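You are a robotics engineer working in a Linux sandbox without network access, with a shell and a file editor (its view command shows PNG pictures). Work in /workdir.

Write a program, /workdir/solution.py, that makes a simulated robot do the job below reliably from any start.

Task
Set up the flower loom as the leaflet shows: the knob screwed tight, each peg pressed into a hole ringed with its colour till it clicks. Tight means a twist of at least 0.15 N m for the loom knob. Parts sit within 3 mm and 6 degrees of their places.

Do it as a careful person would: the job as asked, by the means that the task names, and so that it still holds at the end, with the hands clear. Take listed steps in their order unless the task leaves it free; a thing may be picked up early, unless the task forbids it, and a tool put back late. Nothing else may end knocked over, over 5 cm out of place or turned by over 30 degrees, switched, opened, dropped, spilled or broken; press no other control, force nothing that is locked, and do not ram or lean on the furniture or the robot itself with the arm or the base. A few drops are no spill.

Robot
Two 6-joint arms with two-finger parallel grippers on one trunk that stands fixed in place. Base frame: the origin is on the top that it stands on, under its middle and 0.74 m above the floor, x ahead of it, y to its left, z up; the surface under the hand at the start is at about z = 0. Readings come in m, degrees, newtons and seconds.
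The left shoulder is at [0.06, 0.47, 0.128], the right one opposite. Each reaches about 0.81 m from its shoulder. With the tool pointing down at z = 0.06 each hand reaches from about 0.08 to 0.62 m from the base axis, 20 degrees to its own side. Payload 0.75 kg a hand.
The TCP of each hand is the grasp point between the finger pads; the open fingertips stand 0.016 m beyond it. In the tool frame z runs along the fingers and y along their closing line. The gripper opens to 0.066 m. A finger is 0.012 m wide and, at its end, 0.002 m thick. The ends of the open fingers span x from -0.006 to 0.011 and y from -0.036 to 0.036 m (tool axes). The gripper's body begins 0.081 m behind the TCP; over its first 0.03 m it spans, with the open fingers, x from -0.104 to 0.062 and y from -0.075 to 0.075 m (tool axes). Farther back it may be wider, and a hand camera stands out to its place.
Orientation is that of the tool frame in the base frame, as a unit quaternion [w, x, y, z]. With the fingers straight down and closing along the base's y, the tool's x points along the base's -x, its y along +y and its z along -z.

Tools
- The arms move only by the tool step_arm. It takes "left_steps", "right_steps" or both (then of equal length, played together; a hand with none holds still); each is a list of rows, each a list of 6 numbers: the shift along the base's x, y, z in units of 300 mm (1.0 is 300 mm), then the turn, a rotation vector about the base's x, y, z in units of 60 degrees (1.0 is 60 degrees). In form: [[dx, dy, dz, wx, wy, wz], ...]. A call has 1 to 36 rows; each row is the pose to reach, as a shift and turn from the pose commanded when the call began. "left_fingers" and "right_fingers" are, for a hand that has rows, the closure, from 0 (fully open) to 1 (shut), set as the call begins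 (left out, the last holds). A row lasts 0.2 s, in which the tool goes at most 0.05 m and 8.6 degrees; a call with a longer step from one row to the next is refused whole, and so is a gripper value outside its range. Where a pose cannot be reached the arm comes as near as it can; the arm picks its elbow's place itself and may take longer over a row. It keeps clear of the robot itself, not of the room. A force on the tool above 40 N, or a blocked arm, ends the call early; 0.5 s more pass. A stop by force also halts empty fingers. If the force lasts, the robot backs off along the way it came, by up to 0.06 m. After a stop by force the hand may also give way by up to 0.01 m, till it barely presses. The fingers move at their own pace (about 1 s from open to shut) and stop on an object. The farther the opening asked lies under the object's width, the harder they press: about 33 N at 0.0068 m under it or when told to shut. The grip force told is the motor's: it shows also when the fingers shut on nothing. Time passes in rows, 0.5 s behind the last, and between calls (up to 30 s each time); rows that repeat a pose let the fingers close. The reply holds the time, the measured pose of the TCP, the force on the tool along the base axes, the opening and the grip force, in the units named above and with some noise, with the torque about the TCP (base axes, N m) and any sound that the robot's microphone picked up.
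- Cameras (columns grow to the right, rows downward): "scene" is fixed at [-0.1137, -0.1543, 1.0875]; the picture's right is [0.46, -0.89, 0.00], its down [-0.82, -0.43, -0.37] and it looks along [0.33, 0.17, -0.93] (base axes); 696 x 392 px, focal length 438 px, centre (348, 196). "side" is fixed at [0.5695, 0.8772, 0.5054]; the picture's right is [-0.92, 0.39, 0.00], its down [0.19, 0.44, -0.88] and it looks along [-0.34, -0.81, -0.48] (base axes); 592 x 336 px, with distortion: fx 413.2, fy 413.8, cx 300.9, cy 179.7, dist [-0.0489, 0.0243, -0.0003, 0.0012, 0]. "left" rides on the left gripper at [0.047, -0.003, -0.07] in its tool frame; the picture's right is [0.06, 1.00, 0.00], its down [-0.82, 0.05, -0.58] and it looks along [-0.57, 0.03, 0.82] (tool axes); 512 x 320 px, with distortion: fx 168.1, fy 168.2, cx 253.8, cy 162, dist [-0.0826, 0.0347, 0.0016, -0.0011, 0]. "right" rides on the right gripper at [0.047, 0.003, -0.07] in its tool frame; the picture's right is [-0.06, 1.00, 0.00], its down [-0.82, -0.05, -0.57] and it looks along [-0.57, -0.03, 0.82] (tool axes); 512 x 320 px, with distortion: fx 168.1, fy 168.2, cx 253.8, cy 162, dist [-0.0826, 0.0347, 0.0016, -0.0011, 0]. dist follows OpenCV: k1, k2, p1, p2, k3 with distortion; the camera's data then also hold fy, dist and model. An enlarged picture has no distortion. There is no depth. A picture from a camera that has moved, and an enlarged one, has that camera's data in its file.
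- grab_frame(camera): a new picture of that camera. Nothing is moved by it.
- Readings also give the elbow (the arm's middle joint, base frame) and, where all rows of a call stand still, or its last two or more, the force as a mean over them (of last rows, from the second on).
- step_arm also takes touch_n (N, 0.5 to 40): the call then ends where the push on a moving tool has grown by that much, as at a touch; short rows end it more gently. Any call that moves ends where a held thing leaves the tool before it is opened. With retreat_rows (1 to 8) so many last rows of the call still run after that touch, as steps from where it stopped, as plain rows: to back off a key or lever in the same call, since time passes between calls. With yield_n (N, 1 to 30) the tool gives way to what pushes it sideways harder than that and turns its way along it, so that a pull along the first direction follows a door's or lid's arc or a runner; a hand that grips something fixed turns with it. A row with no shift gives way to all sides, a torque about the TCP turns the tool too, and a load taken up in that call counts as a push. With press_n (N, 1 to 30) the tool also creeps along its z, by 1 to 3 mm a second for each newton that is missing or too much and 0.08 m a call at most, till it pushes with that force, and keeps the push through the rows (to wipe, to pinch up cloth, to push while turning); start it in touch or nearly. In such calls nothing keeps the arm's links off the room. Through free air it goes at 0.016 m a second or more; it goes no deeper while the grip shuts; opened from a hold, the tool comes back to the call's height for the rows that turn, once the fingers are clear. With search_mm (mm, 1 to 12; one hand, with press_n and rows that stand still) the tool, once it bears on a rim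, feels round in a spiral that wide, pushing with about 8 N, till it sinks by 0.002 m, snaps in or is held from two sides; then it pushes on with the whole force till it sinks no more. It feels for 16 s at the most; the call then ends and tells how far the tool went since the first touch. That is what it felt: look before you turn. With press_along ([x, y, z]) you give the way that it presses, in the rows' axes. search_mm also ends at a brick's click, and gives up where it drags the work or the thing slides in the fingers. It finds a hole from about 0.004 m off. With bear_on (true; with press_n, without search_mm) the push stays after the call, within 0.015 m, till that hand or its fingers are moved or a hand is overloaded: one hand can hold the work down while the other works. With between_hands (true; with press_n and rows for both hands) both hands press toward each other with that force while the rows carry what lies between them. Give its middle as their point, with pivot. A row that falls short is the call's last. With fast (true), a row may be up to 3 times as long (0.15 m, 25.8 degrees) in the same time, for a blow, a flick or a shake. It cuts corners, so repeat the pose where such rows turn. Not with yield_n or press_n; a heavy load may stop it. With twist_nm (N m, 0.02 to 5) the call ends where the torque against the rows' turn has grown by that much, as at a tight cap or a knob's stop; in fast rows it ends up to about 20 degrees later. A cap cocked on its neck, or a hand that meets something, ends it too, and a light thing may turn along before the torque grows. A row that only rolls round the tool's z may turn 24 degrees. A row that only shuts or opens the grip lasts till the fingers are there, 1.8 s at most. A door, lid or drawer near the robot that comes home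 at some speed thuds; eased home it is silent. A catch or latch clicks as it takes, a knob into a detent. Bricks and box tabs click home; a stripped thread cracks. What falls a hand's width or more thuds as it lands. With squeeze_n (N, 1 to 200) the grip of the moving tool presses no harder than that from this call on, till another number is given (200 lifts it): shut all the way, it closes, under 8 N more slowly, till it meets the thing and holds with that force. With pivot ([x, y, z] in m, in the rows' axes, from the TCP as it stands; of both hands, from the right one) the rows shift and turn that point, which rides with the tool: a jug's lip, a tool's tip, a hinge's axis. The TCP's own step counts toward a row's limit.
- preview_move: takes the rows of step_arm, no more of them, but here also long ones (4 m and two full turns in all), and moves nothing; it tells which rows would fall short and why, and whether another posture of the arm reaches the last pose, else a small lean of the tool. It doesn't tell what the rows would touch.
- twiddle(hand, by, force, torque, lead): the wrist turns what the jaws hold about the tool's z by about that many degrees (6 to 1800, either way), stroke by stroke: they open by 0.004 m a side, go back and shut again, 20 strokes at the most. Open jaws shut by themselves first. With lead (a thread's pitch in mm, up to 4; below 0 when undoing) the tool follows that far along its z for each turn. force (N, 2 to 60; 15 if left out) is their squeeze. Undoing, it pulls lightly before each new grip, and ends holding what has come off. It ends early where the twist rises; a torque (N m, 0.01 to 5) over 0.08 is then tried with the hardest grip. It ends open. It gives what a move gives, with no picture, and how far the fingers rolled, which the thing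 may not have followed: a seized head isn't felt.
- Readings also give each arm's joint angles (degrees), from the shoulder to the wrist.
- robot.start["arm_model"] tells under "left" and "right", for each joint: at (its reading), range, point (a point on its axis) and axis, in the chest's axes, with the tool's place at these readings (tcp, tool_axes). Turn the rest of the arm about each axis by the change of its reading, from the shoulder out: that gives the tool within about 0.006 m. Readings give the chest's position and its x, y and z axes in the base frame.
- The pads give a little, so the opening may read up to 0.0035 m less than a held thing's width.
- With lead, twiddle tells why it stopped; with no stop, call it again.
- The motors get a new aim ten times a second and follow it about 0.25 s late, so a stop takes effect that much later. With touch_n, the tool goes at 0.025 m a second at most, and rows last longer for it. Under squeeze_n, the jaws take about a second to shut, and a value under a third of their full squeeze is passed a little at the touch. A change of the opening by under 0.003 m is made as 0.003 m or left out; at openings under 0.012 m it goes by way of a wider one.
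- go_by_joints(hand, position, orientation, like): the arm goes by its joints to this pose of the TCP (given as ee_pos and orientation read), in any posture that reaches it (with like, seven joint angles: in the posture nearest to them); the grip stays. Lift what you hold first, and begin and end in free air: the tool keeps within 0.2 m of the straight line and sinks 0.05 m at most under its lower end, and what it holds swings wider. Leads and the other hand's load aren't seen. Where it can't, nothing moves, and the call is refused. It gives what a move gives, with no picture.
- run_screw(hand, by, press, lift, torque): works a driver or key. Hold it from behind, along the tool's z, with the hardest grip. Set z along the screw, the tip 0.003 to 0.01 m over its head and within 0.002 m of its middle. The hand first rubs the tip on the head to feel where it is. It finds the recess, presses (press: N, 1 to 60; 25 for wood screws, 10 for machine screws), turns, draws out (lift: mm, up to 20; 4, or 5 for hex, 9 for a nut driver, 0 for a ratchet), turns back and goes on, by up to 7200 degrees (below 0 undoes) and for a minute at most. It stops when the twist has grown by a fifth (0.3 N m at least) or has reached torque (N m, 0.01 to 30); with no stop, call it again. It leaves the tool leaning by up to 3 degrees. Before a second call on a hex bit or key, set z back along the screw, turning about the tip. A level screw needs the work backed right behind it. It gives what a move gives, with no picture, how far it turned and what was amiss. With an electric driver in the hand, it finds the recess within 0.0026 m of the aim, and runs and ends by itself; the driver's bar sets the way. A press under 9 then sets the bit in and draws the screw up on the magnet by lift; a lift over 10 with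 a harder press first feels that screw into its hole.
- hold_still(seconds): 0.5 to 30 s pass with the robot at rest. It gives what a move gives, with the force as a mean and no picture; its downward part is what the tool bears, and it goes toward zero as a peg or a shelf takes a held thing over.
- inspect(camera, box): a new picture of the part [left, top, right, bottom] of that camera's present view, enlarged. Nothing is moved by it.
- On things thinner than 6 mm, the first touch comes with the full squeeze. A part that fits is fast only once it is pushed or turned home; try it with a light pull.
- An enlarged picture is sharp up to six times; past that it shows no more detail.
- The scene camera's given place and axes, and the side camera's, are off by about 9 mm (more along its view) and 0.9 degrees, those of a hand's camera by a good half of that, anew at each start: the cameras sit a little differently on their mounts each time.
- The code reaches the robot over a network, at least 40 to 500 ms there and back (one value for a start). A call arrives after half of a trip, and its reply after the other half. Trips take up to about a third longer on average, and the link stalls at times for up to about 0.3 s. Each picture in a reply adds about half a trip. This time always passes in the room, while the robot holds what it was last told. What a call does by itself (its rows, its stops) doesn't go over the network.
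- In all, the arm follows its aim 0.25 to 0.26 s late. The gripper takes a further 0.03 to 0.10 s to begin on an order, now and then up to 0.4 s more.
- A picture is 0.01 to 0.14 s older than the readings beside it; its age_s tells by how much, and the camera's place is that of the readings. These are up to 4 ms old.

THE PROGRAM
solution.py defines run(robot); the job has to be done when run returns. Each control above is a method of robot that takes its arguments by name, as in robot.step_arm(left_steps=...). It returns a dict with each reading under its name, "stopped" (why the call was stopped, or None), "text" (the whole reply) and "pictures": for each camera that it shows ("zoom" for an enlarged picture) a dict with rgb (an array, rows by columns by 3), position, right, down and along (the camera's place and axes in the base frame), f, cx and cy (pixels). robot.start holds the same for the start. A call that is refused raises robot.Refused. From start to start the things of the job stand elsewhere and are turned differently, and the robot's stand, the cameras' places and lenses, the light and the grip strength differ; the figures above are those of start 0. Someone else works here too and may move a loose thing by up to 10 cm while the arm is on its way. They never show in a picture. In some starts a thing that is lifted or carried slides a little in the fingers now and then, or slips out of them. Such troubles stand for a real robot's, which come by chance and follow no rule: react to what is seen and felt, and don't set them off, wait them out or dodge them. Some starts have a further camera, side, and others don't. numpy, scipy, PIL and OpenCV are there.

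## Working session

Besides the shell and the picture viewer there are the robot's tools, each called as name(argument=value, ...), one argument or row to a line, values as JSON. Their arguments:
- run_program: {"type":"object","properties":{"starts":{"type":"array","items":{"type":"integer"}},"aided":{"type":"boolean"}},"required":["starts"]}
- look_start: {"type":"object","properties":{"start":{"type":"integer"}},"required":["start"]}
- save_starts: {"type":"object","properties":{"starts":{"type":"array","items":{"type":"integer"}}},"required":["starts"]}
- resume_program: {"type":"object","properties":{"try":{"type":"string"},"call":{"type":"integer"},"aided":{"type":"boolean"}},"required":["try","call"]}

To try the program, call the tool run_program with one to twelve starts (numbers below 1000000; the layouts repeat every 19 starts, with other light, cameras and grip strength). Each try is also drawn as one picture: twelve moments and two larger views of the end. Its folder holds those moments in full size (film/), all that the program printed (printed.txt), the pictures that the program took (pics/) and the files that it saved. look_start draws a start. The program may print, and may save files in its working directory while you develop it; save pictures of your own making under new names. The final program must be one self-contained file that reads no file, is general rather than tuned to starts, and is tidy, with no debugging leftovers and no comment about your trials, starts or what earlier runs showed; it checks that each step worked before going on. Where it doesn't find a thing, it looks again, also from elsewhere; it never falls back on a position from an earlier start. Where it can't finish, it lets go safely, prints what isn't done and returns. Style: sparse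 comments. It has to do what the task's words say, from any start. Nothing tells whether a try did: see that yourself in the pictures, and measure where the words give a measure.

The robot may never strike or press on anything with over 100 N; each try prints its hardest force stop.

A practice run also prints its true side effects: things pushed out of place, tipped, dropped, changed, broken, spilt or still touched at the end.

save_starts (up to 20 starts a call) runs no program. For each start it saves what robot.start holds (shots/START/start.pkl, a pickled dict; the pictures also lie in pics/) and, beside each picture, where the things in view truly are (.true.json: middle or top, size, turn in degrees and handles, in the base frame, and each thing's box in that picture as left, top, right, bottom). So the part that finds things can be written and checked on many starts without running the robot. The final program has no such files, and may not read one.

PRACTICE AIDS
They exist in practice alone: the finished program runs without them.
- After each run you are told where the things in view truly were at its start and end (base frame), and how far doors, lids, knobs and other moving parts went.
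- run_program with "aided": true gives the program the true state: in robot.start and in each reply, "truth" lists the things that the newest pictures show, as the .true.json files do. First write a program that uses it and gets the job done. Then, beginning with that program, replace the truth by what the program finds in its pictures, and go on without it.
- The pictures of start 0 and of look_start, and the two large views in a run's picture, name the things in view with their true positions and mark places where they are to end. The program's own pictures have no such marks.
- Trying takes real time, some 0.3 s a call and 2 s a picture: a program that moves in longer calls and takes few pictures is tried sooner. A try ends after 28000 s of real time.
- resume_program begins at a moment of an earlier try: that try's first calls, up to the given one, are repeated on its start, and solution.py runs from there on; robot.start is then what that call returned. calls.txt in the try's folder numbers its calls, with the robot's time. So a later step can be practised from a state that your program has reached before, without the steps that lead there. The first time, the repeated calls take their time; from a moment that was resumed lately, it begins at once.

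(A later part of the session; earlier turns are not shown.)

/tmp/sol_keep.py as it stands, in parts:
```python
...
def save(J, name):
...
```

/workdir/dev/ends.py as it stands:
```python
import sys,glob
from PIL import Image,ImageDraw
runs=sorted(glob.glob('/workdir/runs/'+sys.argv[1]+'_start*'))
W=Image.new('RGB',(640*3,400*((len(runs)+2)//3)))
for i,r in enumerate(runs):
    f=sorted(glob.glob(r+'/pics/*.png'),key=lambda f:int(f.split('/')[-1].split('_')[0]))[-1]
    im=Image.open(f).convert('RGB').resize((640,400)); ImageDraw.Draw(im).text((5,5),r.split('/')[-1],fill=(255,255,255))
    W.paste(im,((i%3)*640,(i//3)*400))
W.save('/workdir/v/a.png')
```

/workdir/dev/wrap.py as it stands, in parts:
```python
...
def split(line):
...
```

View /workdir/v/a.png

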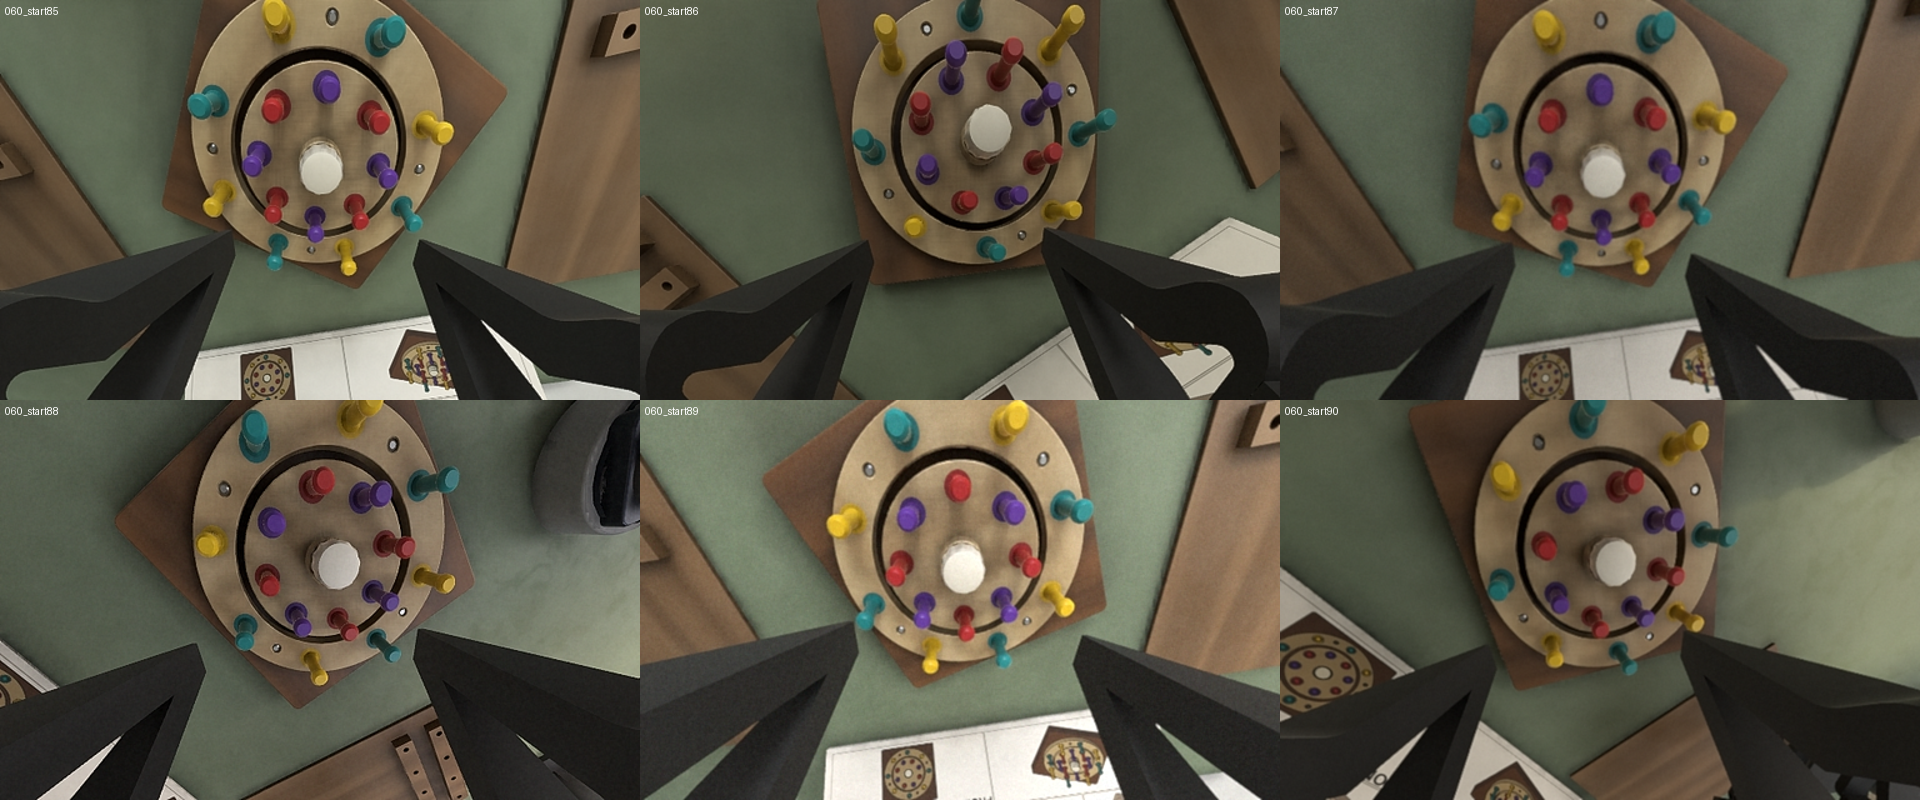

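View /workdir/runs/060_start90/film.png

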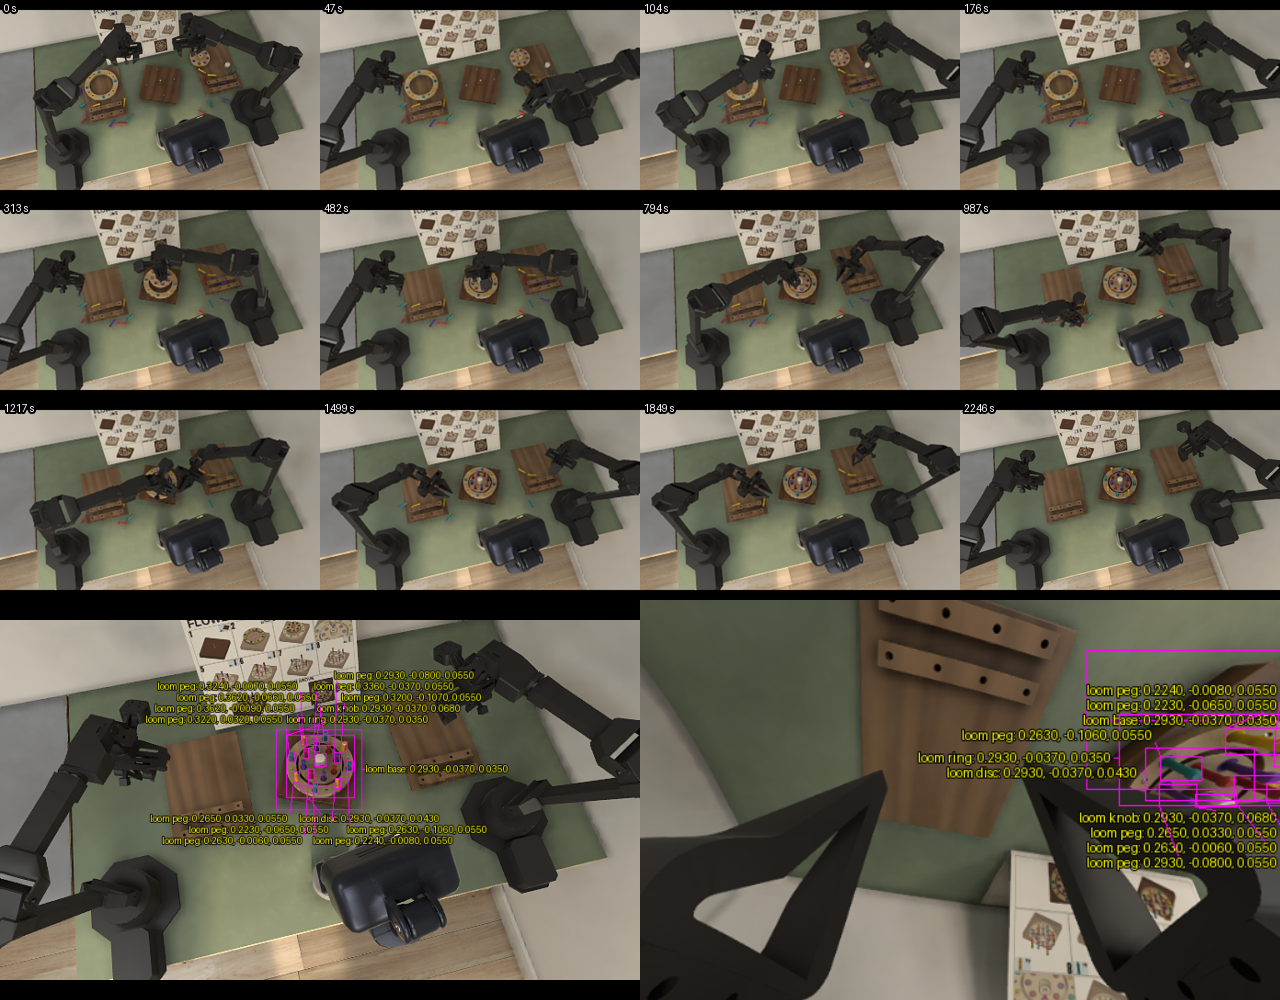

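run_program(
  starts=[83,103,91,92,93,94],
)

```text
start 83: the program ran to its end; ended at 1810 s after 990 calls; force stops 0; side effects: none; picture: runs/061_start83/film.png
truly, at the start (base frame, m): loom base middle [0.37, 0.012, 0.035], turned 36.0 degrees; loom ring middle [0.458, 0.348, 0.013], turned -84.0 degrees; loom disc middle [0.462, -0.309, 0.021], turned -70.0 degrees; loom knob middle [0.331, -0.421, 0.013], turned -146.0 degrees; loom peg middle [0.226, -0.201, 0.01], turned 24.0 degrees; loom peg middle [0.458, 0.203, 0.008], turned -49.0 degrees; loom peg middle [0.065, 0.22, 0.006], turned -88.0 degrees; loom peg middle [0.345, -0.262, 0.012], turned 18.0 degrees; loom peg middle [0.281, 0.22, 0.012], turned -77.0 degrees; loom peg middle [0.43, -0.418, 0.008], turned -85.0 degrees; loom peg middle [0.314, -0.244, 0.012], turned 13.0 degrees; loom peg middle [0.266, 0.384, 0.03], turned -45.0 degrees; loom peg middle [0.165, 0.214, 0.006], turned 118.0 degrees; loom peg middle [0.518, -0.407, 0.008], turned -64.0 degrees; loom peg middle [0.248, 0.224, 0.012], turned 115.0 degrees; loom peg middle [0.146, -0.269, 0.006], turned -134.0 degrees
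truly, at the end (base frame, m): loom base middle [0.368, 0.012, 0.035], turned 35.0 degrees; loom ring middle [0.368, 0.012, 0.035], turned -145.0 degrees; loom disc middle [0.368, 0.012, 0.043], turned -55.0 degrees; loom knob middle [0.368, 0.012, 0.068], turned -93.0 degrees; loom peg middle [0.325, 0.073, 0.055], turned -22.0 degrees; loom peg middle [0.355, -0.062, 0.055], turned 62.0 degrees; loom peg middle [0.411, -0.05, 0.055], turned 61.0 degrees; loom peg middle [0.294, 0.025, 0.055], turned -72.0 degrees; loom peg middle [0.306, -0.031, 0.055], turned 64.0 degrees; loom peg middle [0.442, -0.002, 0.055], turned -54.0 degrees; loom peg middle [0.43, 0.054, 0.055], turned -59.0 degrees; loom peg middle [0.381, 0.086, 0.055], turned 85.0 degrees; loom peg middle [0.404, -0.012, 0.055], turned 45.0 degrees; loom peg middle [0.359, 0.054, 0.055], turned -65.0 degrees; loom peg middle [0.345, -0.024, 0.055], turned 43.0 degrees; loom peg middle [0.326, 0.003, 0.055], turned -61.0 degrees
The loom is set up.

start 103: the program ran to its end; ended at 1931 s after 988 calls; force stops 0; side effects: none; picture: runs/061_start103/film.png
truly, at the start (base frame, m): loom base middle [0.389, -0.062, 0.035], turned 10.0 degrees; loom ring middle [0.424, 0.315, 0.013], turned 23.0 degrees; loom disc middle [0.429, -0.314, 0.021], turned 77.0 degrees; loom knob middle [0.359, -0.48, 0.016], turned 153.0 degrees; loom peg middle [0.11, -0.28, 0.006], turned -27.0 degrees; loom peg middle [0.358, 0.178, 0.012], turned 55.0 degrees; loom peg middle [0.116, 0.124, 0.006], turned 116.0 degrees; loom peg middle [0.322, -0.349, 0.012], turned 1.0 degrees; loom peg middle [0.235, 0.335, 0.008], turned 143.0 degrees; loom peg middle [0.5, -0.499, 0.006], turned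 -83.0 degrees; loom peg middle [0.215, -0.444, 0.006], turned -171.0 degrees; loom peg middle [0.457, 0.11, 0.01], turned -22.0 degrees; loom peg middle [0.168, 0.147, 0.006], turned 98.0 degrees; loom peg middle [0.401, -0.448, 0.012], turned -60.0 degrees; loom peg middle [0.316, 0.164, 0.012], turned -155.0 degrees; loom peg middle [0.175, -0.27, 0.006], turned 56.0 degrees
truly, at the end (base frame, m): loom base middle [0.382, -0.066, 0.035], turned 8.0 degrees; loom ring middle [0.382, -0.066, 0.035], turned 8.0 degrees; loom disc middle [0.382, -0.066, 0.043], turned 98.0 degrees; loom knob middle [0.382, -0.066, 0.068], turned -162.0 degrees; loom peg middle [0.371, 0.008, 0.055], turned -66.0 degrees; loom peg middle [0.337, -0.126, 0.055], turned 42.0 degrees; loom peg middle [0.393, -0.141, 0.055], turned 44.0 degrees; loom peg middle [0.322, -0.021, 0.055], turned -93.0 degrees; loom peg middle [0.308, -0.077, 0.055], turned 73.0 degrees; loom peg middle [0.427, -0.006, 0.055], turned 73.0 degrees; loom peg middle [0.456, -0.056, 0.055], turned -16.0 degrees; loom peg middle [0.442, -0.111, 0.055], turned 30.0 degrees; loom peg middle [0.419, -0.044, 0.055], turned 60.0 degrees; loom peg middle [0.34, -0.056, 0.055], turned -97.0 degrees; loom peg middle [0.404, -0.103, 0.055], turned 54.0 degrees; loom peg middle [0.393, -0.024, 0.055], turned -66.0 degrees
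The loom is set up.

start 91: the program ran to its end; ended at 2390 s after 1006 calls; force stops 0; side effects: none; picture: runs/061_start91/film.png
truly, at the start (base frame, m): loom base middle [0.396, 0.019, 0.035], turned 111.0 degrees; loom ring middle [0.465, 0.356, 0.013], turned 17.0 degrees; loom disc middle [0.384, -0.256, 0.021], turned -54.0 degrees; loom knob middle [0.322, -0.377, 0.016], turned -78.0 degrees; loom peg middle [0.058, -0.178, 0.006], turned -146.0 degrees; loom peg middle [0.241, 0.434, 0.009], turned 114.0 degrees; loom peg middle [0.23, 0.203, 0.006], turned -87.0 degrees; loom peg middle [0.216, -0.396, 0.01], turned -121.0 degrees; loom peg middle [0.353, 0.209, 0.01], turned -118.0 degrees; loom peg middle [0.464, -0.365, 0.012], turned -167.0 degrees; loom peg middle [0.286, -0.173, 0.008], turned 17.0 degrees; loom peg middle [0.263, 0.281, 0.012], turned 0.0 degrees; loom peg middle [0.134, 0.199, 0.006], turned -49.0 degrees; loom peg middle [0.524, -0.197, 0.006], turned 4.0 degrees; loom peg middle [0.284, 0.248, 0.032], turned -90.0 degrees; loom peg middle [0.1, -0.227, 0.006], turned 165.0 degrees
truly, at the end (base frame, m): loom base middle [0.388, 0.028, 0.035], turned 108.0 degrees; loom ring middle [0.388, 0.028, 0.035], turned 18.0 degrees; loom disc middle [0.388, 0.028, 0.043], turned -72.0 degrees; loom knob middle [0.388, 0.028, 0.068], turned -40.0 degrees; loom peg middle [0.459, 0.05, 0.055], turned -60.0 degrees; loom peg middle [0.353, -0.039, 0.055], turned 43.0 degrees; loom peg middle [0.41, -0.044, 0.055], turned 87.0 degrees; loom peg middle [0.422, 0.094, 0.055], turned -46.0 degrees; loom peg middle [0.316, 0.005, 0.055], turned 71.0 degrees; loom peg middle [0.321, 0.063, 0.055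], turned -49.0 degrees; loom peg middle [0.365, 0.099, 0.055], turned 164.0 degrees; loom peg middle [0.454, -0.007, 0.055], turned 151.0 degrees; loom peg middle [0.355, 0.0, 0.055], turned 51.0 degrees; loom peg middle [0.391, 0.071, 0.055], turned 50.0 degrees; loom peg middle [0.36, 0.061, 0.055], turned 37.0 degrees; loom peg middle [0.431, 0.025, 0.055], turned -32.0 degrees
Could not put on the knob this time: the knob is not where it was.
The loom is set up.

start 92: the program ran to its end; ended at 2126 s after 1041 calls; force stops 0; side effects: none; picture: runs/061_start92/film.png
truly, at the start (base frame, m): loom base middle [0.219, -0.01, 0.035], turned -115.0 degrees; loom ring middle [0.376, 0.256, 0.013], turned -87.0 degrees; loom disc middle [0.381, -0.302, 0.021], turned -90.0 degrees; loom knob middle [0.258, -0.25, 0.016], turned 31.0 degrees; loom peg middle [0.054, -0.28, 0.006], turned -110.0 degrees; loom peg middle [0.221, 0.167, 0.011], turned -50.0 degrees; loom peg middle [0.164, 0.19, 0.006], turned 88.0 degrees; loom peg middle [0.336, -0.448, 0.01], turned -25.0 degrees; loom peg middle [0.158, 0.352, 0.008], turned 166.0 degrees; loom peg middle [0.268, -0.295, 0.012], turned 7.0 degrees; loom peg middle [0.294, -0.305, 0.012], turned -130.0 degrees; loom peg middle [0.286, 0.383, 0.008], turned 106.0 degrees; loom peg middle [0.043, 0.207, 0.006], turned -100.0 degrees; loom peg middle [0.193, -0.456, 0.008], turned -169.0 degrees; loom peg middle [0.212, 0.296, 0.012], turned -11.0 degrees; loom peg middle [0.158, -0.372, 0.007], turned -157.0 degrees
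truly, at the end (base frame, m): loom base middle [0.218, -0.012, 0.035], turned -116.0 degrees; loom ring middle [0.217, -0.013, 0.035], turned -116.0 degrees; loom disc middle [0.217, -0.013, 0.043], turned -25.0 degrees; loom knob middle [0.218, -0.012, 0.068], turned 36.0 degrees; loom peg middle [0.15, 0.02, 0.055], turned -91.0 degrees; loom peg middle [0.242, -0.084, 0.055], turned 53.0 degrees; loom peg middle [0.285, -0.045, 0.055], turned 97.0 degrees; loom peg middle [0.288, 0.012, 0.055], turned -25.0 degrees; loom peg middle [0.185, -0.081, 0.055], turned 40.0 degrees; loom peg middle [0.192, 0.058, 0.055], turned -50.0 degrees; loom peg middle [0.25, 0.055, 0.055], turned -76.0 degrees; loom peg middle [0.147, -0.038, 0.055], turned 136.0 degrees; loom peg middle [0.215, -0.056, 0.055], turned 9.0 degrees; loom peg middle [0.249, 0.016, 0.055], turned -120.0 degrees; loom peg middle [0.26, -0.015, 0.055], turned 76.0 degrees; loom peg middle [0.189, 0.019, 0.055], turned -152.0 degrees
Could not press in purple peg 1 this time: a purple peg is not where it should be.
Could not press in yellow peg 4 this time: a peg lies badly in the fingers.
The loom is set up.

start 93: the program ran to its end; ended at 1948 s after 953 calls; force stops 0; side effects: none; picture: runs/061_start93/film.png
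truly, at the start (base frame, m): loom base middle [0.269, 0.017, 0.035], turned 54.0 degrees; loom ring middle [0.43, 0.318, 0.013], turned -92.0 degrees; loom disc middle [0.438, -0.226, 0.021], turned -179.0 degrees; loom knob middle [0.31, -0.258, 0.016], turned 86.0 degrees; loom peg middle [0.204, -0.25, 0.006], turned -1.0 degrees; loom peg middle [0.282, 0.212, 0.01], turned -62.0 degrees; loom peg middle [0.204, 0.344, 0.006], turned -179.0 degrees; loom peg middle [0.371, -0.335, 0.012], turned 67.0 degrees; loom peg middle [0.219, 0.432, 0.006], turned 119.0 degrees; loom peg middle [0.311, -0.388, 0.012], turned 83.0 degrees; loom peg middle [0.341, -0.199, 0.012], turned 110.0 degrees; loom peg middle [0.266, 0.278, 0.012], turned 2.0 degrees; loom peg middle [0.209, 0.238, 0.006], turned 164.0 degrees; loom peg middle [0.203, -0.347, 0.006], turned -164.0 degrees; loom peg middle [0.25, 0.425, 0.012], turned 77.0 degrees; loom peg middle [0.175, -0.191, 0.006], turned -168.0 degrees
truly, at the end (base frame, m): loom base middle [0.267, 0.021, 0.035], turned 53.0 degrees; loom ring middle [0.267, 0.021, 0.035], turned -127.0 degrees; loom disc middle [0.267, 0.021, 0.043], turned -127.0 degrees; loom knob middle [0.267, 0.021, 0.068], turned 149.0 degrees; loom peg middle [0.207, 0.066, 0.055], turned 97.0 degrees; loom peg middle [0.341, 0.031, 0.055], turned 35.0 degrees; loom peg middle [0.222, -0.039, 0.055], turned 170.0 degrees; loom peg middle [0.193, 0.011, 0.055], turned -85.0 degrees; loom peg middle [0.327, -0.024, 0.055], turned 72.0 degrees; loom peg middle [0.257, 0.095, 0.055], turned -76.0 degrees; loom peg middle [0.312, 0.081, 0.055], turned 113.0 degrees; loom peg middle [0.277, -0.053, 0.055], turned -16.0 degrees; loom peg middle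 [0.309, 0.011, 0.055], turned 96.0 degrees; loom peg middle [0.304, 0.043, 0.055], turned -97.0 degrees; loom peg middle [0.257, -0.02, 0.055], turned 14.0 degrees; loom peg middle [0.246, 0.059, 0.055], turned -57.0 degrees
Could not press in teal peg 1 this time: a teal peg is not where it should be.
The loom is set up.

start 94: the program ran to its end; ended at 1883 s after 957 calls; force stops 0; side effects: none; picture: runs/061_start94/film.png
truly, at the start (base frame, m): loom base middle [0.344, -0.053, 0.035], turned 12.0 degrees; loom ring middle [0.493, 0.26, 0.013], turned 12.0 degrees; loom disc middle [0.436, -0.315, 0.021], turned -116.0 degrees; loom knob middle [0.44, -0.44, 0.016], turned -88.0 degrees; loom peg middle [0.092, -0.262, 0.006], turned -145.0 degrees; loom peg middle [0.317, 0.274, 0.012], turned -7.0 degrees; loom peg middle [0.124, 0.272, 0.006], turned 105.0 degrees; loom peg middle [0.326, -0.343, 0.012], turned 50.0 degrees; loom peg middle [0.342, 0.215, 0.012], turned 56.0 degrees; loom peg middle [0.305, -0.27, 0.011], turned 168.0 degrees; loom peg middle [0.525, -0.426, 0.01], turned -132.0 degrees; loom peg middle [0.357, 0.125, 0.012], turned 90.0 degrees; loom peg middle [0.124, 0.11, 0.006], turned -167.0 degrees; loom peg middle [0.338, -0.287, 0.012], turned -10.0 degrees; loom peg middle [0.296, 0.151, 0.032], turned -89.0 degrees; loom peg middle [0.177, -0.342, 0.006], turned -109.0 degrees
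truly, at the end (base frame, m): loom base middle [0.34, -0.056, 0.035], turned 12.0 degrees; loom ring middle [0.34, -0.056, 0.035], turned 11.0 degrees; loom disc middle [0.341, -0.056, 0.043], turned -78.0 degrees; loom knob middle [0.34, -0.056, 0.068], turned -36.0 degrees; loom peg middle [0.414, -0.041, 0.055], turned -47.0 degrees; loom peg middle [0.299, -0.118, 0.055], turned 56.0 degrees; loom peg middle [0.355, -0.129, 0.055], turned 48.0 degrees; loom peg middle [0.278, -0.014, 0.055], turned -100.0 degrees; loom peg middle [0.267, -0.07, 0.055], turned 48.0 degrees; loom peg middle [0.381, 0.007, 0.055], turned -35.0 degrees; loom peg middle [0.325, 0.018, 0.055], turned 97.0 degrees; loom peg middle [0.403, -0.097, 0.055], turned 34.0 degrees; loom peg middle [0.305, -0.08, 0.055], turned 47.0 degrees; loom peg middle [0.349, -0.013, 0.055], turned 4.0 degrees; loom peg middle [0.316, -0.02, 0.055], turned 29.0 degrees; loom peg middle [0.383, -0.064, 0.055], turned -49.0 degrees
The loom is set up.
```

```bash
cd /workdir && python3 dev/ends.py 061; grep -c . runs/061_start91/calls.txt; grep -il "thud" runs/0{59,60,61}_*/calls.txt; head -3 runs/061_start91/calls.txt
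```

```text
1006
1 1.0 s go_by_joints
2 3.9 s step_arm
3 5.0 s go_by_joints
```

View /workdir/v/a.png

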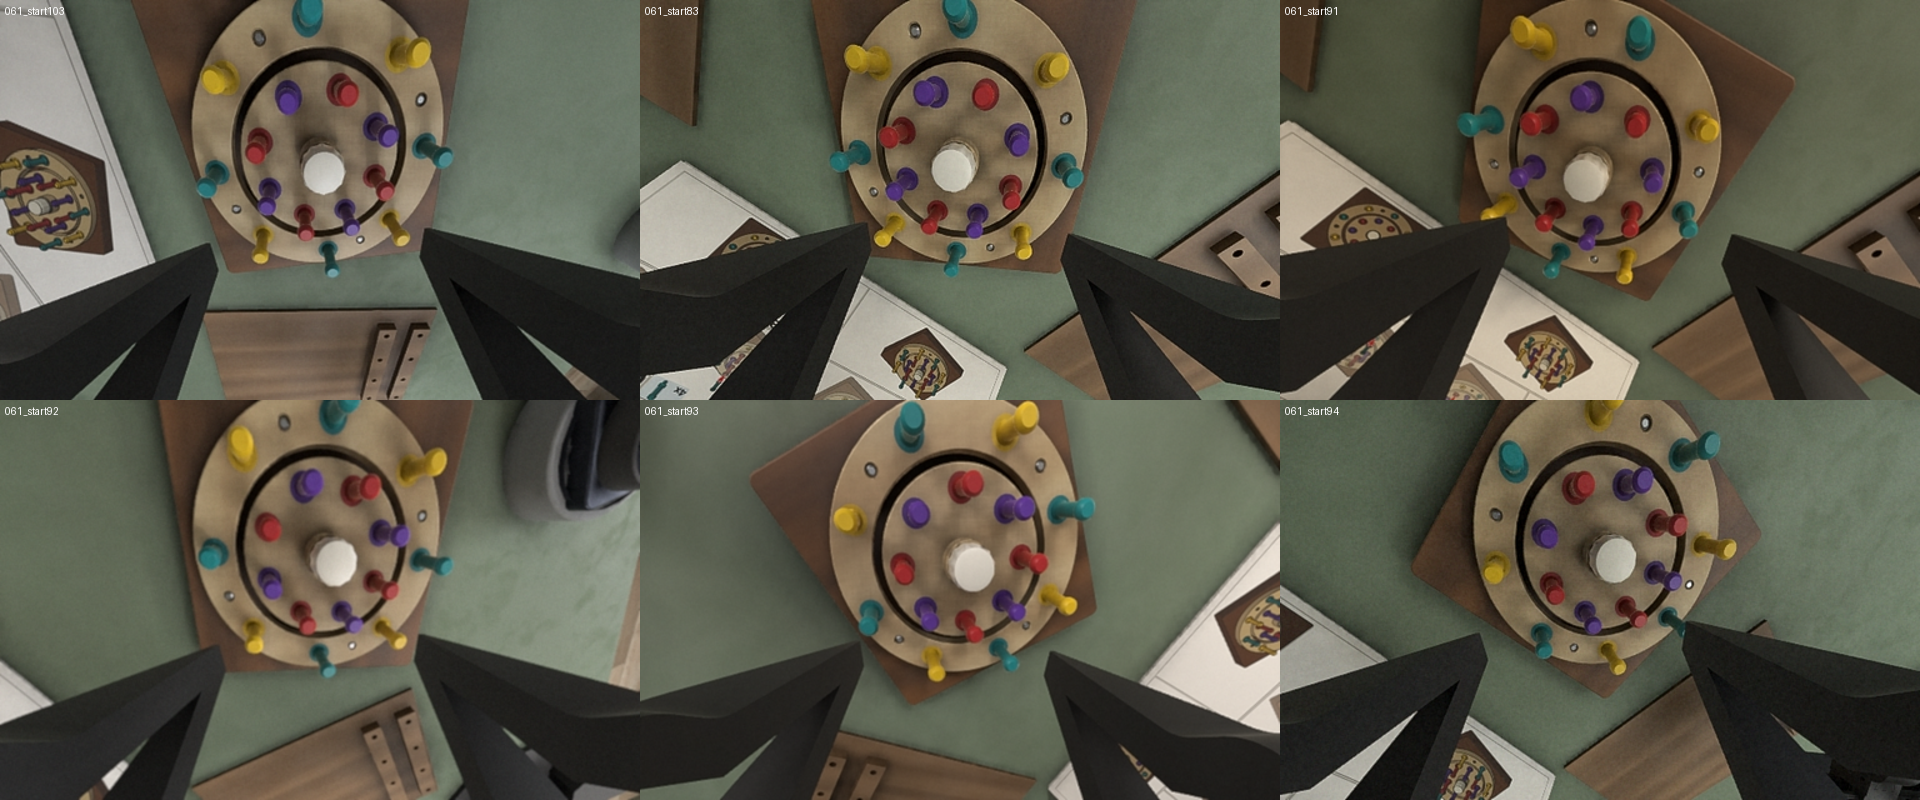

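run_program(
  starts=[95,115,1234,50021,424242,777777],
)

```text
start 95: the program ran to its end; ended at 1918 s after 1006 calls; force stops 0; side effects: none; picture: runs/062_start95/film.png
truly, at the start (base frame, m): loom base middle [0.306, 0.009, 0.035], turned -107.0 degrees; loom ring middle [0.418, 0.292, 0.013], turned 171.0 degrees; loom disc middle [0.4, -0.213, 0.021], turned -15.0 degrees; loom knob middle [0.462, -0.316, 0.016], turned 44.0 degrees; loom peg middle [0.174, -0.169, 0.006], turned 8.0 degrees; loom peg middle [0.428, 0.431, 0.01], turned -56.0 degrees; loom peg middle [0.13, 0.282, 0.006], turned -138.0 degrees; loom peg middle [0.377, -0.304, 0.012], turned -106.0 degrees; loom peg middle [0.375, 0.434, 0.009], turned 58.0 degrees; loom peg middle [0.261, -0.24, 0.012], turned -6.0 degrees; loom peg middle [0.347, -0.419, 0.006], turned 77.0 degrees; loom peg middle [0.242, 0.208, 0.006], turned -2.0 degrees; loom peg middle [0.139, 0.202, 0.006], turned 10.0 degrees; loom peg middle [0.31, -0.303, 0.012], turned -13.0 degrees; loom peg middle [0.305, 0.246, 0.012], turned -180.0 degrees; loom peg middle [0.091, -0.227, 0.006], turned 129.0 degrees
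truly, at the end (base frame, m): loom base middle [0.307, 0.01, 0.035], turned -108.0 degrees; loom ring middle [0.307, 0.01, 0.035], turned 162.0 degrees; loom disc middle [0.307, 0.011, 0.043], turned -18.0 degrees; loom knob middle [0.307, 0.01, 0.068], turned 89.0 degrees; loom peg middle [0.236, 0.034, 0.055], turned -38.0 degrees; loom peg middle [0.341, -0.057, 0.055], turned -131.0 degrees; loom peg middle [0.379, -0.013, 0.055], turned 48.0 degrees; loom peg middle [0.24, -0.023, 0.055], turned -77.0 degrees; loom peg middle [0.284, -0.061, 0.055], turned 43.0 degrees; loom peg middle [0.274, 0.077, 0.055], turned -74.0 degrees; loom peg middle [0.331, 0.081, 0.055], turned 121.0 degrees; loom peg middle [0.374, 0.044, 0.055], turned 66.0 degrees; loom peg middle [0.35, 0.014, 0.055], turned 71.0 degrees; loom peg middle [0.275, 0.039, 0.055], turned -8.0 degrees; loom peg middle [0.31, -0.032, 0.055], turned 74.0 degrees; loom peg middle [0.335, 0.043, 0.055], turned -57.0 degrees
The loom is set up.

start 115: the program ran to its end; ended at 1932 s after 917 calls; force stops 0; side effects: none; picture: runs/062_start115/film.png
truly, at the start (base frame, m): loom base middle [0.293, -0.001, 0.035], turned 27.0 degrees; loom ring middle [0.413, 0.32, 0.013], turned -90.0 degrees; loom disc middle [0.421, -0.233, 0.021], turned -147.0 degrees; loom knob middle [0.24, -0.405, 0.013], turned -12.0 degrees; loom peg middle [0.147, -0.26, 0.006], turned 47.0 degrees; loom peg middle [0.285, 0.207, 0.01], turned -76.0 degrees; loom peg middle [0.202, 0.239, 0.006], turned 165.0 degrees; loom peg middle [0.491, -0.355, 0.012], turned 61.0 degrees; loom peg middle [0.24, 0.392, 0.032], turned -90.0 degrees; loom peg middle [0.255, -0.194, 0.012], turned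 86.0 degrees; loom peg middle [0.5, -0.398, 0.01], turned -84.0 degrees; loom peg middle [0.297, 0.433, 0.009], turned 135.0 degrees; loom peg middle [0.087, 0.202, 0.006], turned -17.0 degrees; loom peg middle [0.325, -0.176, 0.008], turned 100.0 degrees; loom peg middle [0.258, 0.35, 0.03], turned 91.0 degrees; loom peg middle [0.199, -0.29, 0.006], turned 76.0 degrees
truly, at the end (base frame, m): loom base middle [0.29, -0.007, 0.035], turned 26.0 degrees; loom ring middle [0.29, -0.007, 0.035], turned -154.0 degrees; loom disc middle [0.29, -0.007, 0.043], turned -153.0 degrees; loom knob middle [0.29, -0.007, 0.068], turned 63.0 degrees; loom peg middle [0.223, -0.04, 0.055], turned -40.0 degrees; loom peg middle [0.361, -0.031, 0.055], turned 57.0 degrees; loom peg middle [0.323, -0.074, 0.055], turned -22.0 degrees; loom peg middle [0.219, 0.017, 0.055], turned -57.0 degrees; loom peg middle [0.257, 0.06, 0.055], turned 18.0 degrees; loom peg middle [0.314, 0.064, 0.055], turned -76.0 degrees; loom peg middle [0.357, 0.026, 0.055], turned -45.0 degrees; loom peg middle [0.266, -0.078, 0.055], turned 78.0 degrees; loom peg middle [0.262, -0.039, 0.055], turned 77.0 degrees; loom peg middle [0.287, 0.036, 0.055], turned -40.0 degrees; loom peg middle [0.258, 0.021, 0.055], turned -154.0 degrees; loom peg middle [0.333, -0.004, 0.055], turned -5.0 degrees
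The loom is set up.

start 1234: the program ran to its end; ended at 2174 s after 1169 calls; force stops 0; side effects: none; picture: runs/062_start1234/film.png
truly, at the start (base frame, m): loom base middle [0.344, -0.053, 0.035], turned 12.0 degrees; loom ring middle [0.493, 0.26, 0.013], turned 12.0 degrees; loom disc middle [0.436, -0.315, 0.021], turned -116.0 degrees; loom knob middle [0.44, -0.44, 0.016], turned -88.0 degrees; loom peg middle [0.092, -0.262, 0.006], turned -145.0 degrees; loom peg middle [0.317, 0.274, 0.012], turned -7.0 degrees; loom peg middle [0.124, 0.272, 0.006], turned 105.0 degrees; loom peg middle [0.326, -0.343, 0.012], turned 50.0 degrees; loom peg middle [0.342, 0.215, 0.012], turned 56.0 degrees; loom peg middle [0.305, -0.27, 0.011], turned 168.0 degrees; loom peg middle [0.525, -0.426, 0.01], turned -132.0 degrees; loom peg middle [0.357, 0.125, 0.012], turned 90.0 degrees; loom peg middle [0.124, 0.11, 0.006], turned -167.0 degrees; loom peg middle [0.338, -0.287, 0.012], turned -10.0 degrees; loom peg middle [0.296, 0.151, 0.032], turned -89.0 degrees; loom peg middle [0.177, -0.342, 0.006], turned -109.0 degrees
truly, at the end (base frame, m): loom base middle [0.338, -0.062, 0.035], turned 9.0 degrees; loom ring middle [0.338, -0.062, 0.035], turned 9.0 degrees; loom disc middle [0.338, -0.061, 0.043], turned -81.0 degrees; loom knob middle [0.338, -0.062, 0.068], turned -58.0 degrees; loom peg middle [0.412, -0.05, 0.055], turned -56.0 degrees; loom peg middle [0.294, -0.123, 0.055], turned 63.0 degrees; loom peg middle [0.264, -0.074, 0.055], turned 66.0 degrees; loom peg middle [0.277, -0.018, 0.055], turned -96.0 degrees; loom peg middle [0.35, -0.136, 0.055], turned 42.0 degrees; loom peg middle [0.382, -0.001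, 0.055], turned -24.0 degrees; loom peg middle [0.326, 0.012, 0.055], turned 109.0 degrees; loom peg middle [0.399, -0.106, 0.055], turned 11.0 degrees; loom peg middle [0.302, -0.084, 0.055], turned 49.0 degrees; loom peg middle [0.348, -0.02, 0.055], turned -47.0 degrees; loom peg middle [0.316, -0.025, 0.055], turned 28.0 degrees; loom peg middle [0.296, -0.052, 0.055], turned -59.0 degrees
Could not press in purple peg 2 this time: a purple peg is not where it should be.
The loom is set up.

start 50021: the program ran to its end; ended at 2138 s after 982 calls; force stops 1, the hardest at 42 N; side effects: none; picture: runs/062_start50021/film.png
truly, at the start (base frame, m): loom base middle [0.337, 0.032, 0.035], turned -73.0 degrees; loom ring middle [0.418, 0.324, 0.013], turned -90.0 degrees; loom disc middle [0.404, -0.179, 0.021], turned 108.0 degrees; loom knob middle [0.437, -0.294, 0.016], turned -18.0 degrees; loom peg middle [0.06, -0.185, 0.006], turned 37.0 degrees; loom peg middle [0.429, 0.44, 0.008], turned 23.0 degrees; loom peg middle [0.184, 0.308, 0.006], turned 25.0 degrees; loom peg middle [0.321, -0.382, 0.011], turned -136.0 degrees; loom peg middle [0.299, 0.206, 0.008], turned -138.0 degrees; loom peg middle [0.33, -0.339, 0.012], turned -72.0 degrees; loom peg middle [0.352, -0.387, 0.01], turned -13.0 degrees; loom peg middle [0.311, 0.373, 0.012], turned -7.0 degrees; loom peg middle [0.117, 0.24, 0.006], turned 174.0 degrees; loom peg middle [0.323, -0.288, 0.012], turned 145.0 degrees; loom peg middle [0.202, 0.365, 0.006], turned 99.0 degrees; loom peg middle [0.123, -0.181, 0.006], turned 49.0 degrees
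truly, at the end (base frame, m): loom base middle [0.327, 0.045, 0.035], turned -76.0 degrees; loom ring middle [0.327, 0.045, 0.035], turned -166.0 degrees; loom disc middle [0.327, 0.045, 0.043], turned 104.0 degrees; loom knob middle [0.327, 0.045, 0.068], turned 8.0 degrees; loom peg middle [0.308, 0.117, 0.055], turned -52.0 degrees; loom peg middle [0.391, 0.006, 0.055], turned 44.0 degrees; loom peg middle [0.4, 0.063, 0.055], turned 17.0 degrees; loom peg middle [0.365, 0.109, 0.055], turned -39.0 degrees; loom peg middle [0.345, -0.028, 0.055], turned 37.0 degrees; loom peg middle [0.262, 0.083, 0.055], turned -47.0 degrees; loom peg middle [0.254, 0.026, 0.055], turned -100.0 degrees; loom peg middle [0.289, -0.02, 0.055], turned 53.0 degrees; loom peg middle [0.353, 0.011, 0.055], turned 73.0 degrees; loom peg middle [0.334, 0.088, 0.055], turned -42.0 degrees; loom peg middle [0.293, 0.019, 0.055], turned -150.0 degrees; loom peg middle [0.285, 0.051, 0.055], turned -85.0 degrees
Could not press in purple peg 1 this time: a purple peg is not where it should be.
Could not press in teal peg 3 this time: the left arm was stopped: stopped in row 1 (left hand): the force on the tool passed its limit at 42 N (the readings are from after the stop); the commanded pose is now the measured one.
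The loom is set up.

start 424242: the program ran to its end; ended at 1805 s after 898 calls; force stops 0; side effects: none; picture: runs/062_start424242/film.png
truly, at the start (base frame, m): loom base middle [0.351, -0.011, 0.035], turned -28.0 degrees; loom ring middle [0.498, 0.354, 0.013], turned -147.0 degrees; loom disc middle [0.403, -0.249, 0.021], turned 97.0 degrees; loom knob middle [0.455, -0.387, 0.016], turned 9.0 degrees; loom peg middle [0.184, -0.254, 0.006], turned 124.0 degrees; loom peg middle [0.316, 0.216, 0.012], turned -68.0 degrees; loom peg middle [0.096, 0.219, 0.006], turned 35.0 degrees; loom peg middle [0.229, -0.462, 0.006], turned -75.0 degrees; loom peg middle [0.341, 0.361, 0.012], turned -37.0 degrees; loom peg middle [0.346, -0.373, 0.012], turned -75.0 degrees; loom peg middle [0.49, -0.342, 0.012], turned 167.0 degrees; loom peg middle [0.357, 0.326, 0.012], turned -9.0 degrees; loom peg middle [0.144, 0.23, 0.006], turned 93.0 degrees; loom peg middle [0.308, -0.31, 0.012], turned 156.0 degrees; loom peg middle [0.215, 0.38, 0.006], turned -108.0 degrees; loom peg middle [0.063, -0.243, 0.006], turned 31.0 degrees
truly, at the end (base frame, m): loom base middle [0.35, -0.009, 0.035], turned -29.0 degrees; loom ring middle [0.35, -0.009, 0.035], turned 151.0 degrees; loom disc middle [0.35, -0.009, 0.043], turned 151.0 degrees; loom knob middle [0.35, -0.009, 0.068], turned -98.0 degrees; loom peg middle [0.184, -0.254, 0.006], turned 124.0 degrees; loom peg middle [0.318, 0.21, 0.012], turned -67.0 degrees; loom peg middle [0.096, 0.219, 0.006], turned 35.0 degrees; loom peg middle [0.229, -0.462, 0.006], turned -75.0 degrees; loom peg middle [0.34, 0.358, 0.012], turned -36.0 degrees; loom peg middle [0.346, -0.373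, 0.012], turned -75.0 degrees; loom peg middle [0.49, -0.342, 0.012], turned 167.0 degrees; loom peg middle [0.357, 0.323, 0.012], turned -8.0 degrees; loom peg middle [0.345, -0.052, 0.055], turned 62.0 degrees; loom peg middle [0.308, -0.31, 0.012], turned 156.0 degrees; loom peg middle [0.307, -0.005, 0.055], turned -27.0 degrees; loom peg middle [0.063, -0.243, 0.006], turned 31.0 degrees
Could not put on the ring this time: the ring does not lie flat on the base.
Could not press in purple peg 2 this time: a purple peg is not where it should be.
Could not press in purple peg 2 this time: a purple peg is not where it should be.
Could not press in purple peg 3 this time: a purple peg is not where it should be.
Could not press in purple peg 3 this time: a purple peg is not where it should be.
Could not press in purple peg 3 this time: a purple peg is not where it should be.
Could not press in purple peg 3 this time: a purple peg is not where it should be.
Could not press in purple peg 3 this time: a purple peg is not where it should be.
Could not press in purple peg 3 this time: a purple peg is not where it should be.
Could not press in purple peg 3 this time: a purple peg is not where it should be.
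Could not press in purple peg 3 this time: a purple peg is not where it should be.
Could not press in purple peg 3 this time: a purple peg is not where it should be.
Could not press in purple peg 3 this time: a purple peg is not where it should be.
Not done: press in purple peg 3; press in purple peg 4; press in red peg 1; press in red peg 2; press in red peg 3; press in red peg 4; press in teal peg 1; press in teal peg 2; press in teal peg 3; press in teal peg 4; press in yellow peg 1; press in yellow peg 2; press in yellow peg 3; press in yellow peg 4; check the pegs.

start 777777: the program ran to its end; ended at 2377 s after 1023 calls; force stops 0; side effects: none; picture: runs/062_start777777/film.png
truly, at the start (base frame, m): loom base middle [0.237, -0.048, 0.035], turned -80.0 degrees; loom ring middle [0.363, 0.27, 0.013], turned -90.0 degrees; loom disc middle [0.39, -0.268, 0.021], turned 106.0 degrees; loom knob middle [0.333, -0.401, 0.016], turned 158.0 degrees; loom peg middle [0.081, -0.282, 0.006], turned 177.0 degrees; loom peg middle [0.211, 0.238, 0.012], turned -12.0 degrees; loom peg middle [0.038, 0.182, 0.006], turned 69.0 degrees; loom peg middle [0.299, -0.238, 0.008], turned 119.0 degrees; loom peg middle [0.188, 0.386, 0.008], turned 71.0 degrees; loom peg middle [0.474, -0.444, 0.008], turned 36.0 degrees; loom peg middle [0.289, -0.356, 0.012], turned 169.0 degrees; loom peg middle [0.255, 0.254, 0.012], turned -6.0 degrees; loom peg middle [0.161, 0.241, 0.006], turned 175.0 degrees; loom peg middle [0.218, -0.385, 0.012], turned -174.0 degrees; loom peg middle [0.363, 0.394, 0.006], turned 63.0 degrees; loom peg middle [0.127, -0.33, 0.006], turned -89.0 degrees
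truly, at the end (base frame, m): loom base middle [0.235, -0.053, 0.035], turned -81.0 degrees; loom ring middle [0.235, -0.053, 0.035], turned -171.0 degrees; loom disc middle [0.235, -0.053, 0.043], turned 99.0 degrees; loom knob middle [0.235, -0.053, 0.068], turned -122.0 degrees; loom peg middle [0.309, -0.041, 0.055], turned -70.0 degrees; loom peg middle [0.191, -0.114, 0.055], turned 13.0 degrees; loom peg middle [0.247, -0.127, 0.055], turned 56.0 degrees; loom peg middle [0.279, 0.007, 0.055], turned -51.0 degrees; loom peg middle [0.161, -0.065, 0.055], turned 167.0 degrees; loom peg middle [0.174, -0.009, 0.055], turned -49.0 degrees; loom peg middle [0.223, 0.021, 0.055], turned -56.0 degrees; loom peg middle [0.295, -0.097, 0.055], turned 90.0 degrees; loom peg middle [0.258, -0.09, 0.055], turned 28.0 degrees; loom peg middle [0.245, -0.011, 0.055], turned -36.0 degrees; loom peg middle [0.199, -0.075, 0.055], turned -163.0 degrees; loom peg middle [0.194, -0.043, 0.055], turned -68.0 degrees
The loom is set up.
```

```bash
cd /workdir; ls runs/062_start424242/pics/*.png | wc -l; tail -60 runs/062_start424242/calls.txt | awk '{printf "%s:%s:%s  ", $1,$2,$4}'; cat dev/pk.py; python3 - <<'E'
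import glob
from PIL import Image,ImageDraw
fs=sorted(glob.glob('/workdir/runs/062_start424242/pics/*.png'),key=lambda f:int(f.split('/')[-1].split('_')[0]))[-24:]
W=Image.new('RGB',(400*4,250*6))
for i,f in enumerate(fs):
    im=Image.open(f).convert('RGB').resize((400,250)); ImageDraw.Draw(im).text((5,5),f.split('/')[-1],fill=(255,255,255))
    W.paste(im,((i%4)*400,(i//4)*250))
W.save('/workdir/v/a.png')
E
```

```text
265
839:1682.4:step_arm  840:1684.3:step_arm  841:1685.3:step_arm  842:1686.7:step_arm  843:1688.3:step_arm  844:1691.6:step_arm  845:1695.2:step_arm  846:1695.3:inspect  847:1698.2:step_arm  848:1698.4:inspect  849:1701.7:step_arm  850:1701.9:inspect  851:1703.6:step_arm  852:1705.3:step_arm  853:1707.1:step_arm  854:1708.3:step_arm  855:1710.0:step_arm  856:1712.0:step_arm  857:1717.9:step_arm  858:1718.0:inspect  859:1722.5:step_arm  860:1722.8:inspect  861:1724.1:step_arm  862:1726.1:step_arm  863:1728.2:step_arm  864:1732.3:step_arm  865:1737.5:step_arm  866:1739.5:step_arm  867:1741.3:step_arm  868:1742.3:step_arm  869:1743.8:step_arm  870:1745.6:step_arm  871:1748.7:step_arm  872:1752.2:step_arm  873:1752.3:inspect  874:1755.3:step_arm  875:1755.4:inspect  876:1758.8:step_arm  877:1758.9:inspect  878:1760.7:step_arm  879:1762.3:step_arm  880:1764.1:step_arm  881:1765.3:step_arm  882:1766.9:step_arm  883:1769.0:step_arm  884:1774.5:step_arm  885:1774.6:inspect  886:1779.1:step_arm  887:1779.2:inspect  888:1780.4:step_arm  889:1782.5:step_arm  890:1784.5:step_arm  891:1788.9:step_arm  892:1794.1:step_arm  893:1796.1:step_arm  894:1798.0:step_arm  895:1799.0:step_arm  896:1800.4:step_arm  897:1802.0:step_arm  898:1805.1:step_arm  import sys
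from off import *
# pk.py cols scale RUN:t,t,t ...
ims=[]
for a in sys.argv[3:]:
    run,ts=a.split(':'); S=shots_of(run)
    for t in ts.split(','):
        if '-' in t: sel=[s for s in S if float(t.split('-')[0])<=s[0]<=float(t.split('-')[1])]
        else: sel=[min(S,key=lambda s:abs(s[0]-float(t)))]
        for s,f in sel:
            im=np.array(Image.open(f).convert('RGB')); cv2.putText(im,f'{run[4:]} {s}',(5,15),0,.5,(255,255,0)); ims.append(im)
M(ims,'a',int(sys.argv[1]),float(sys.argv[2]))
```

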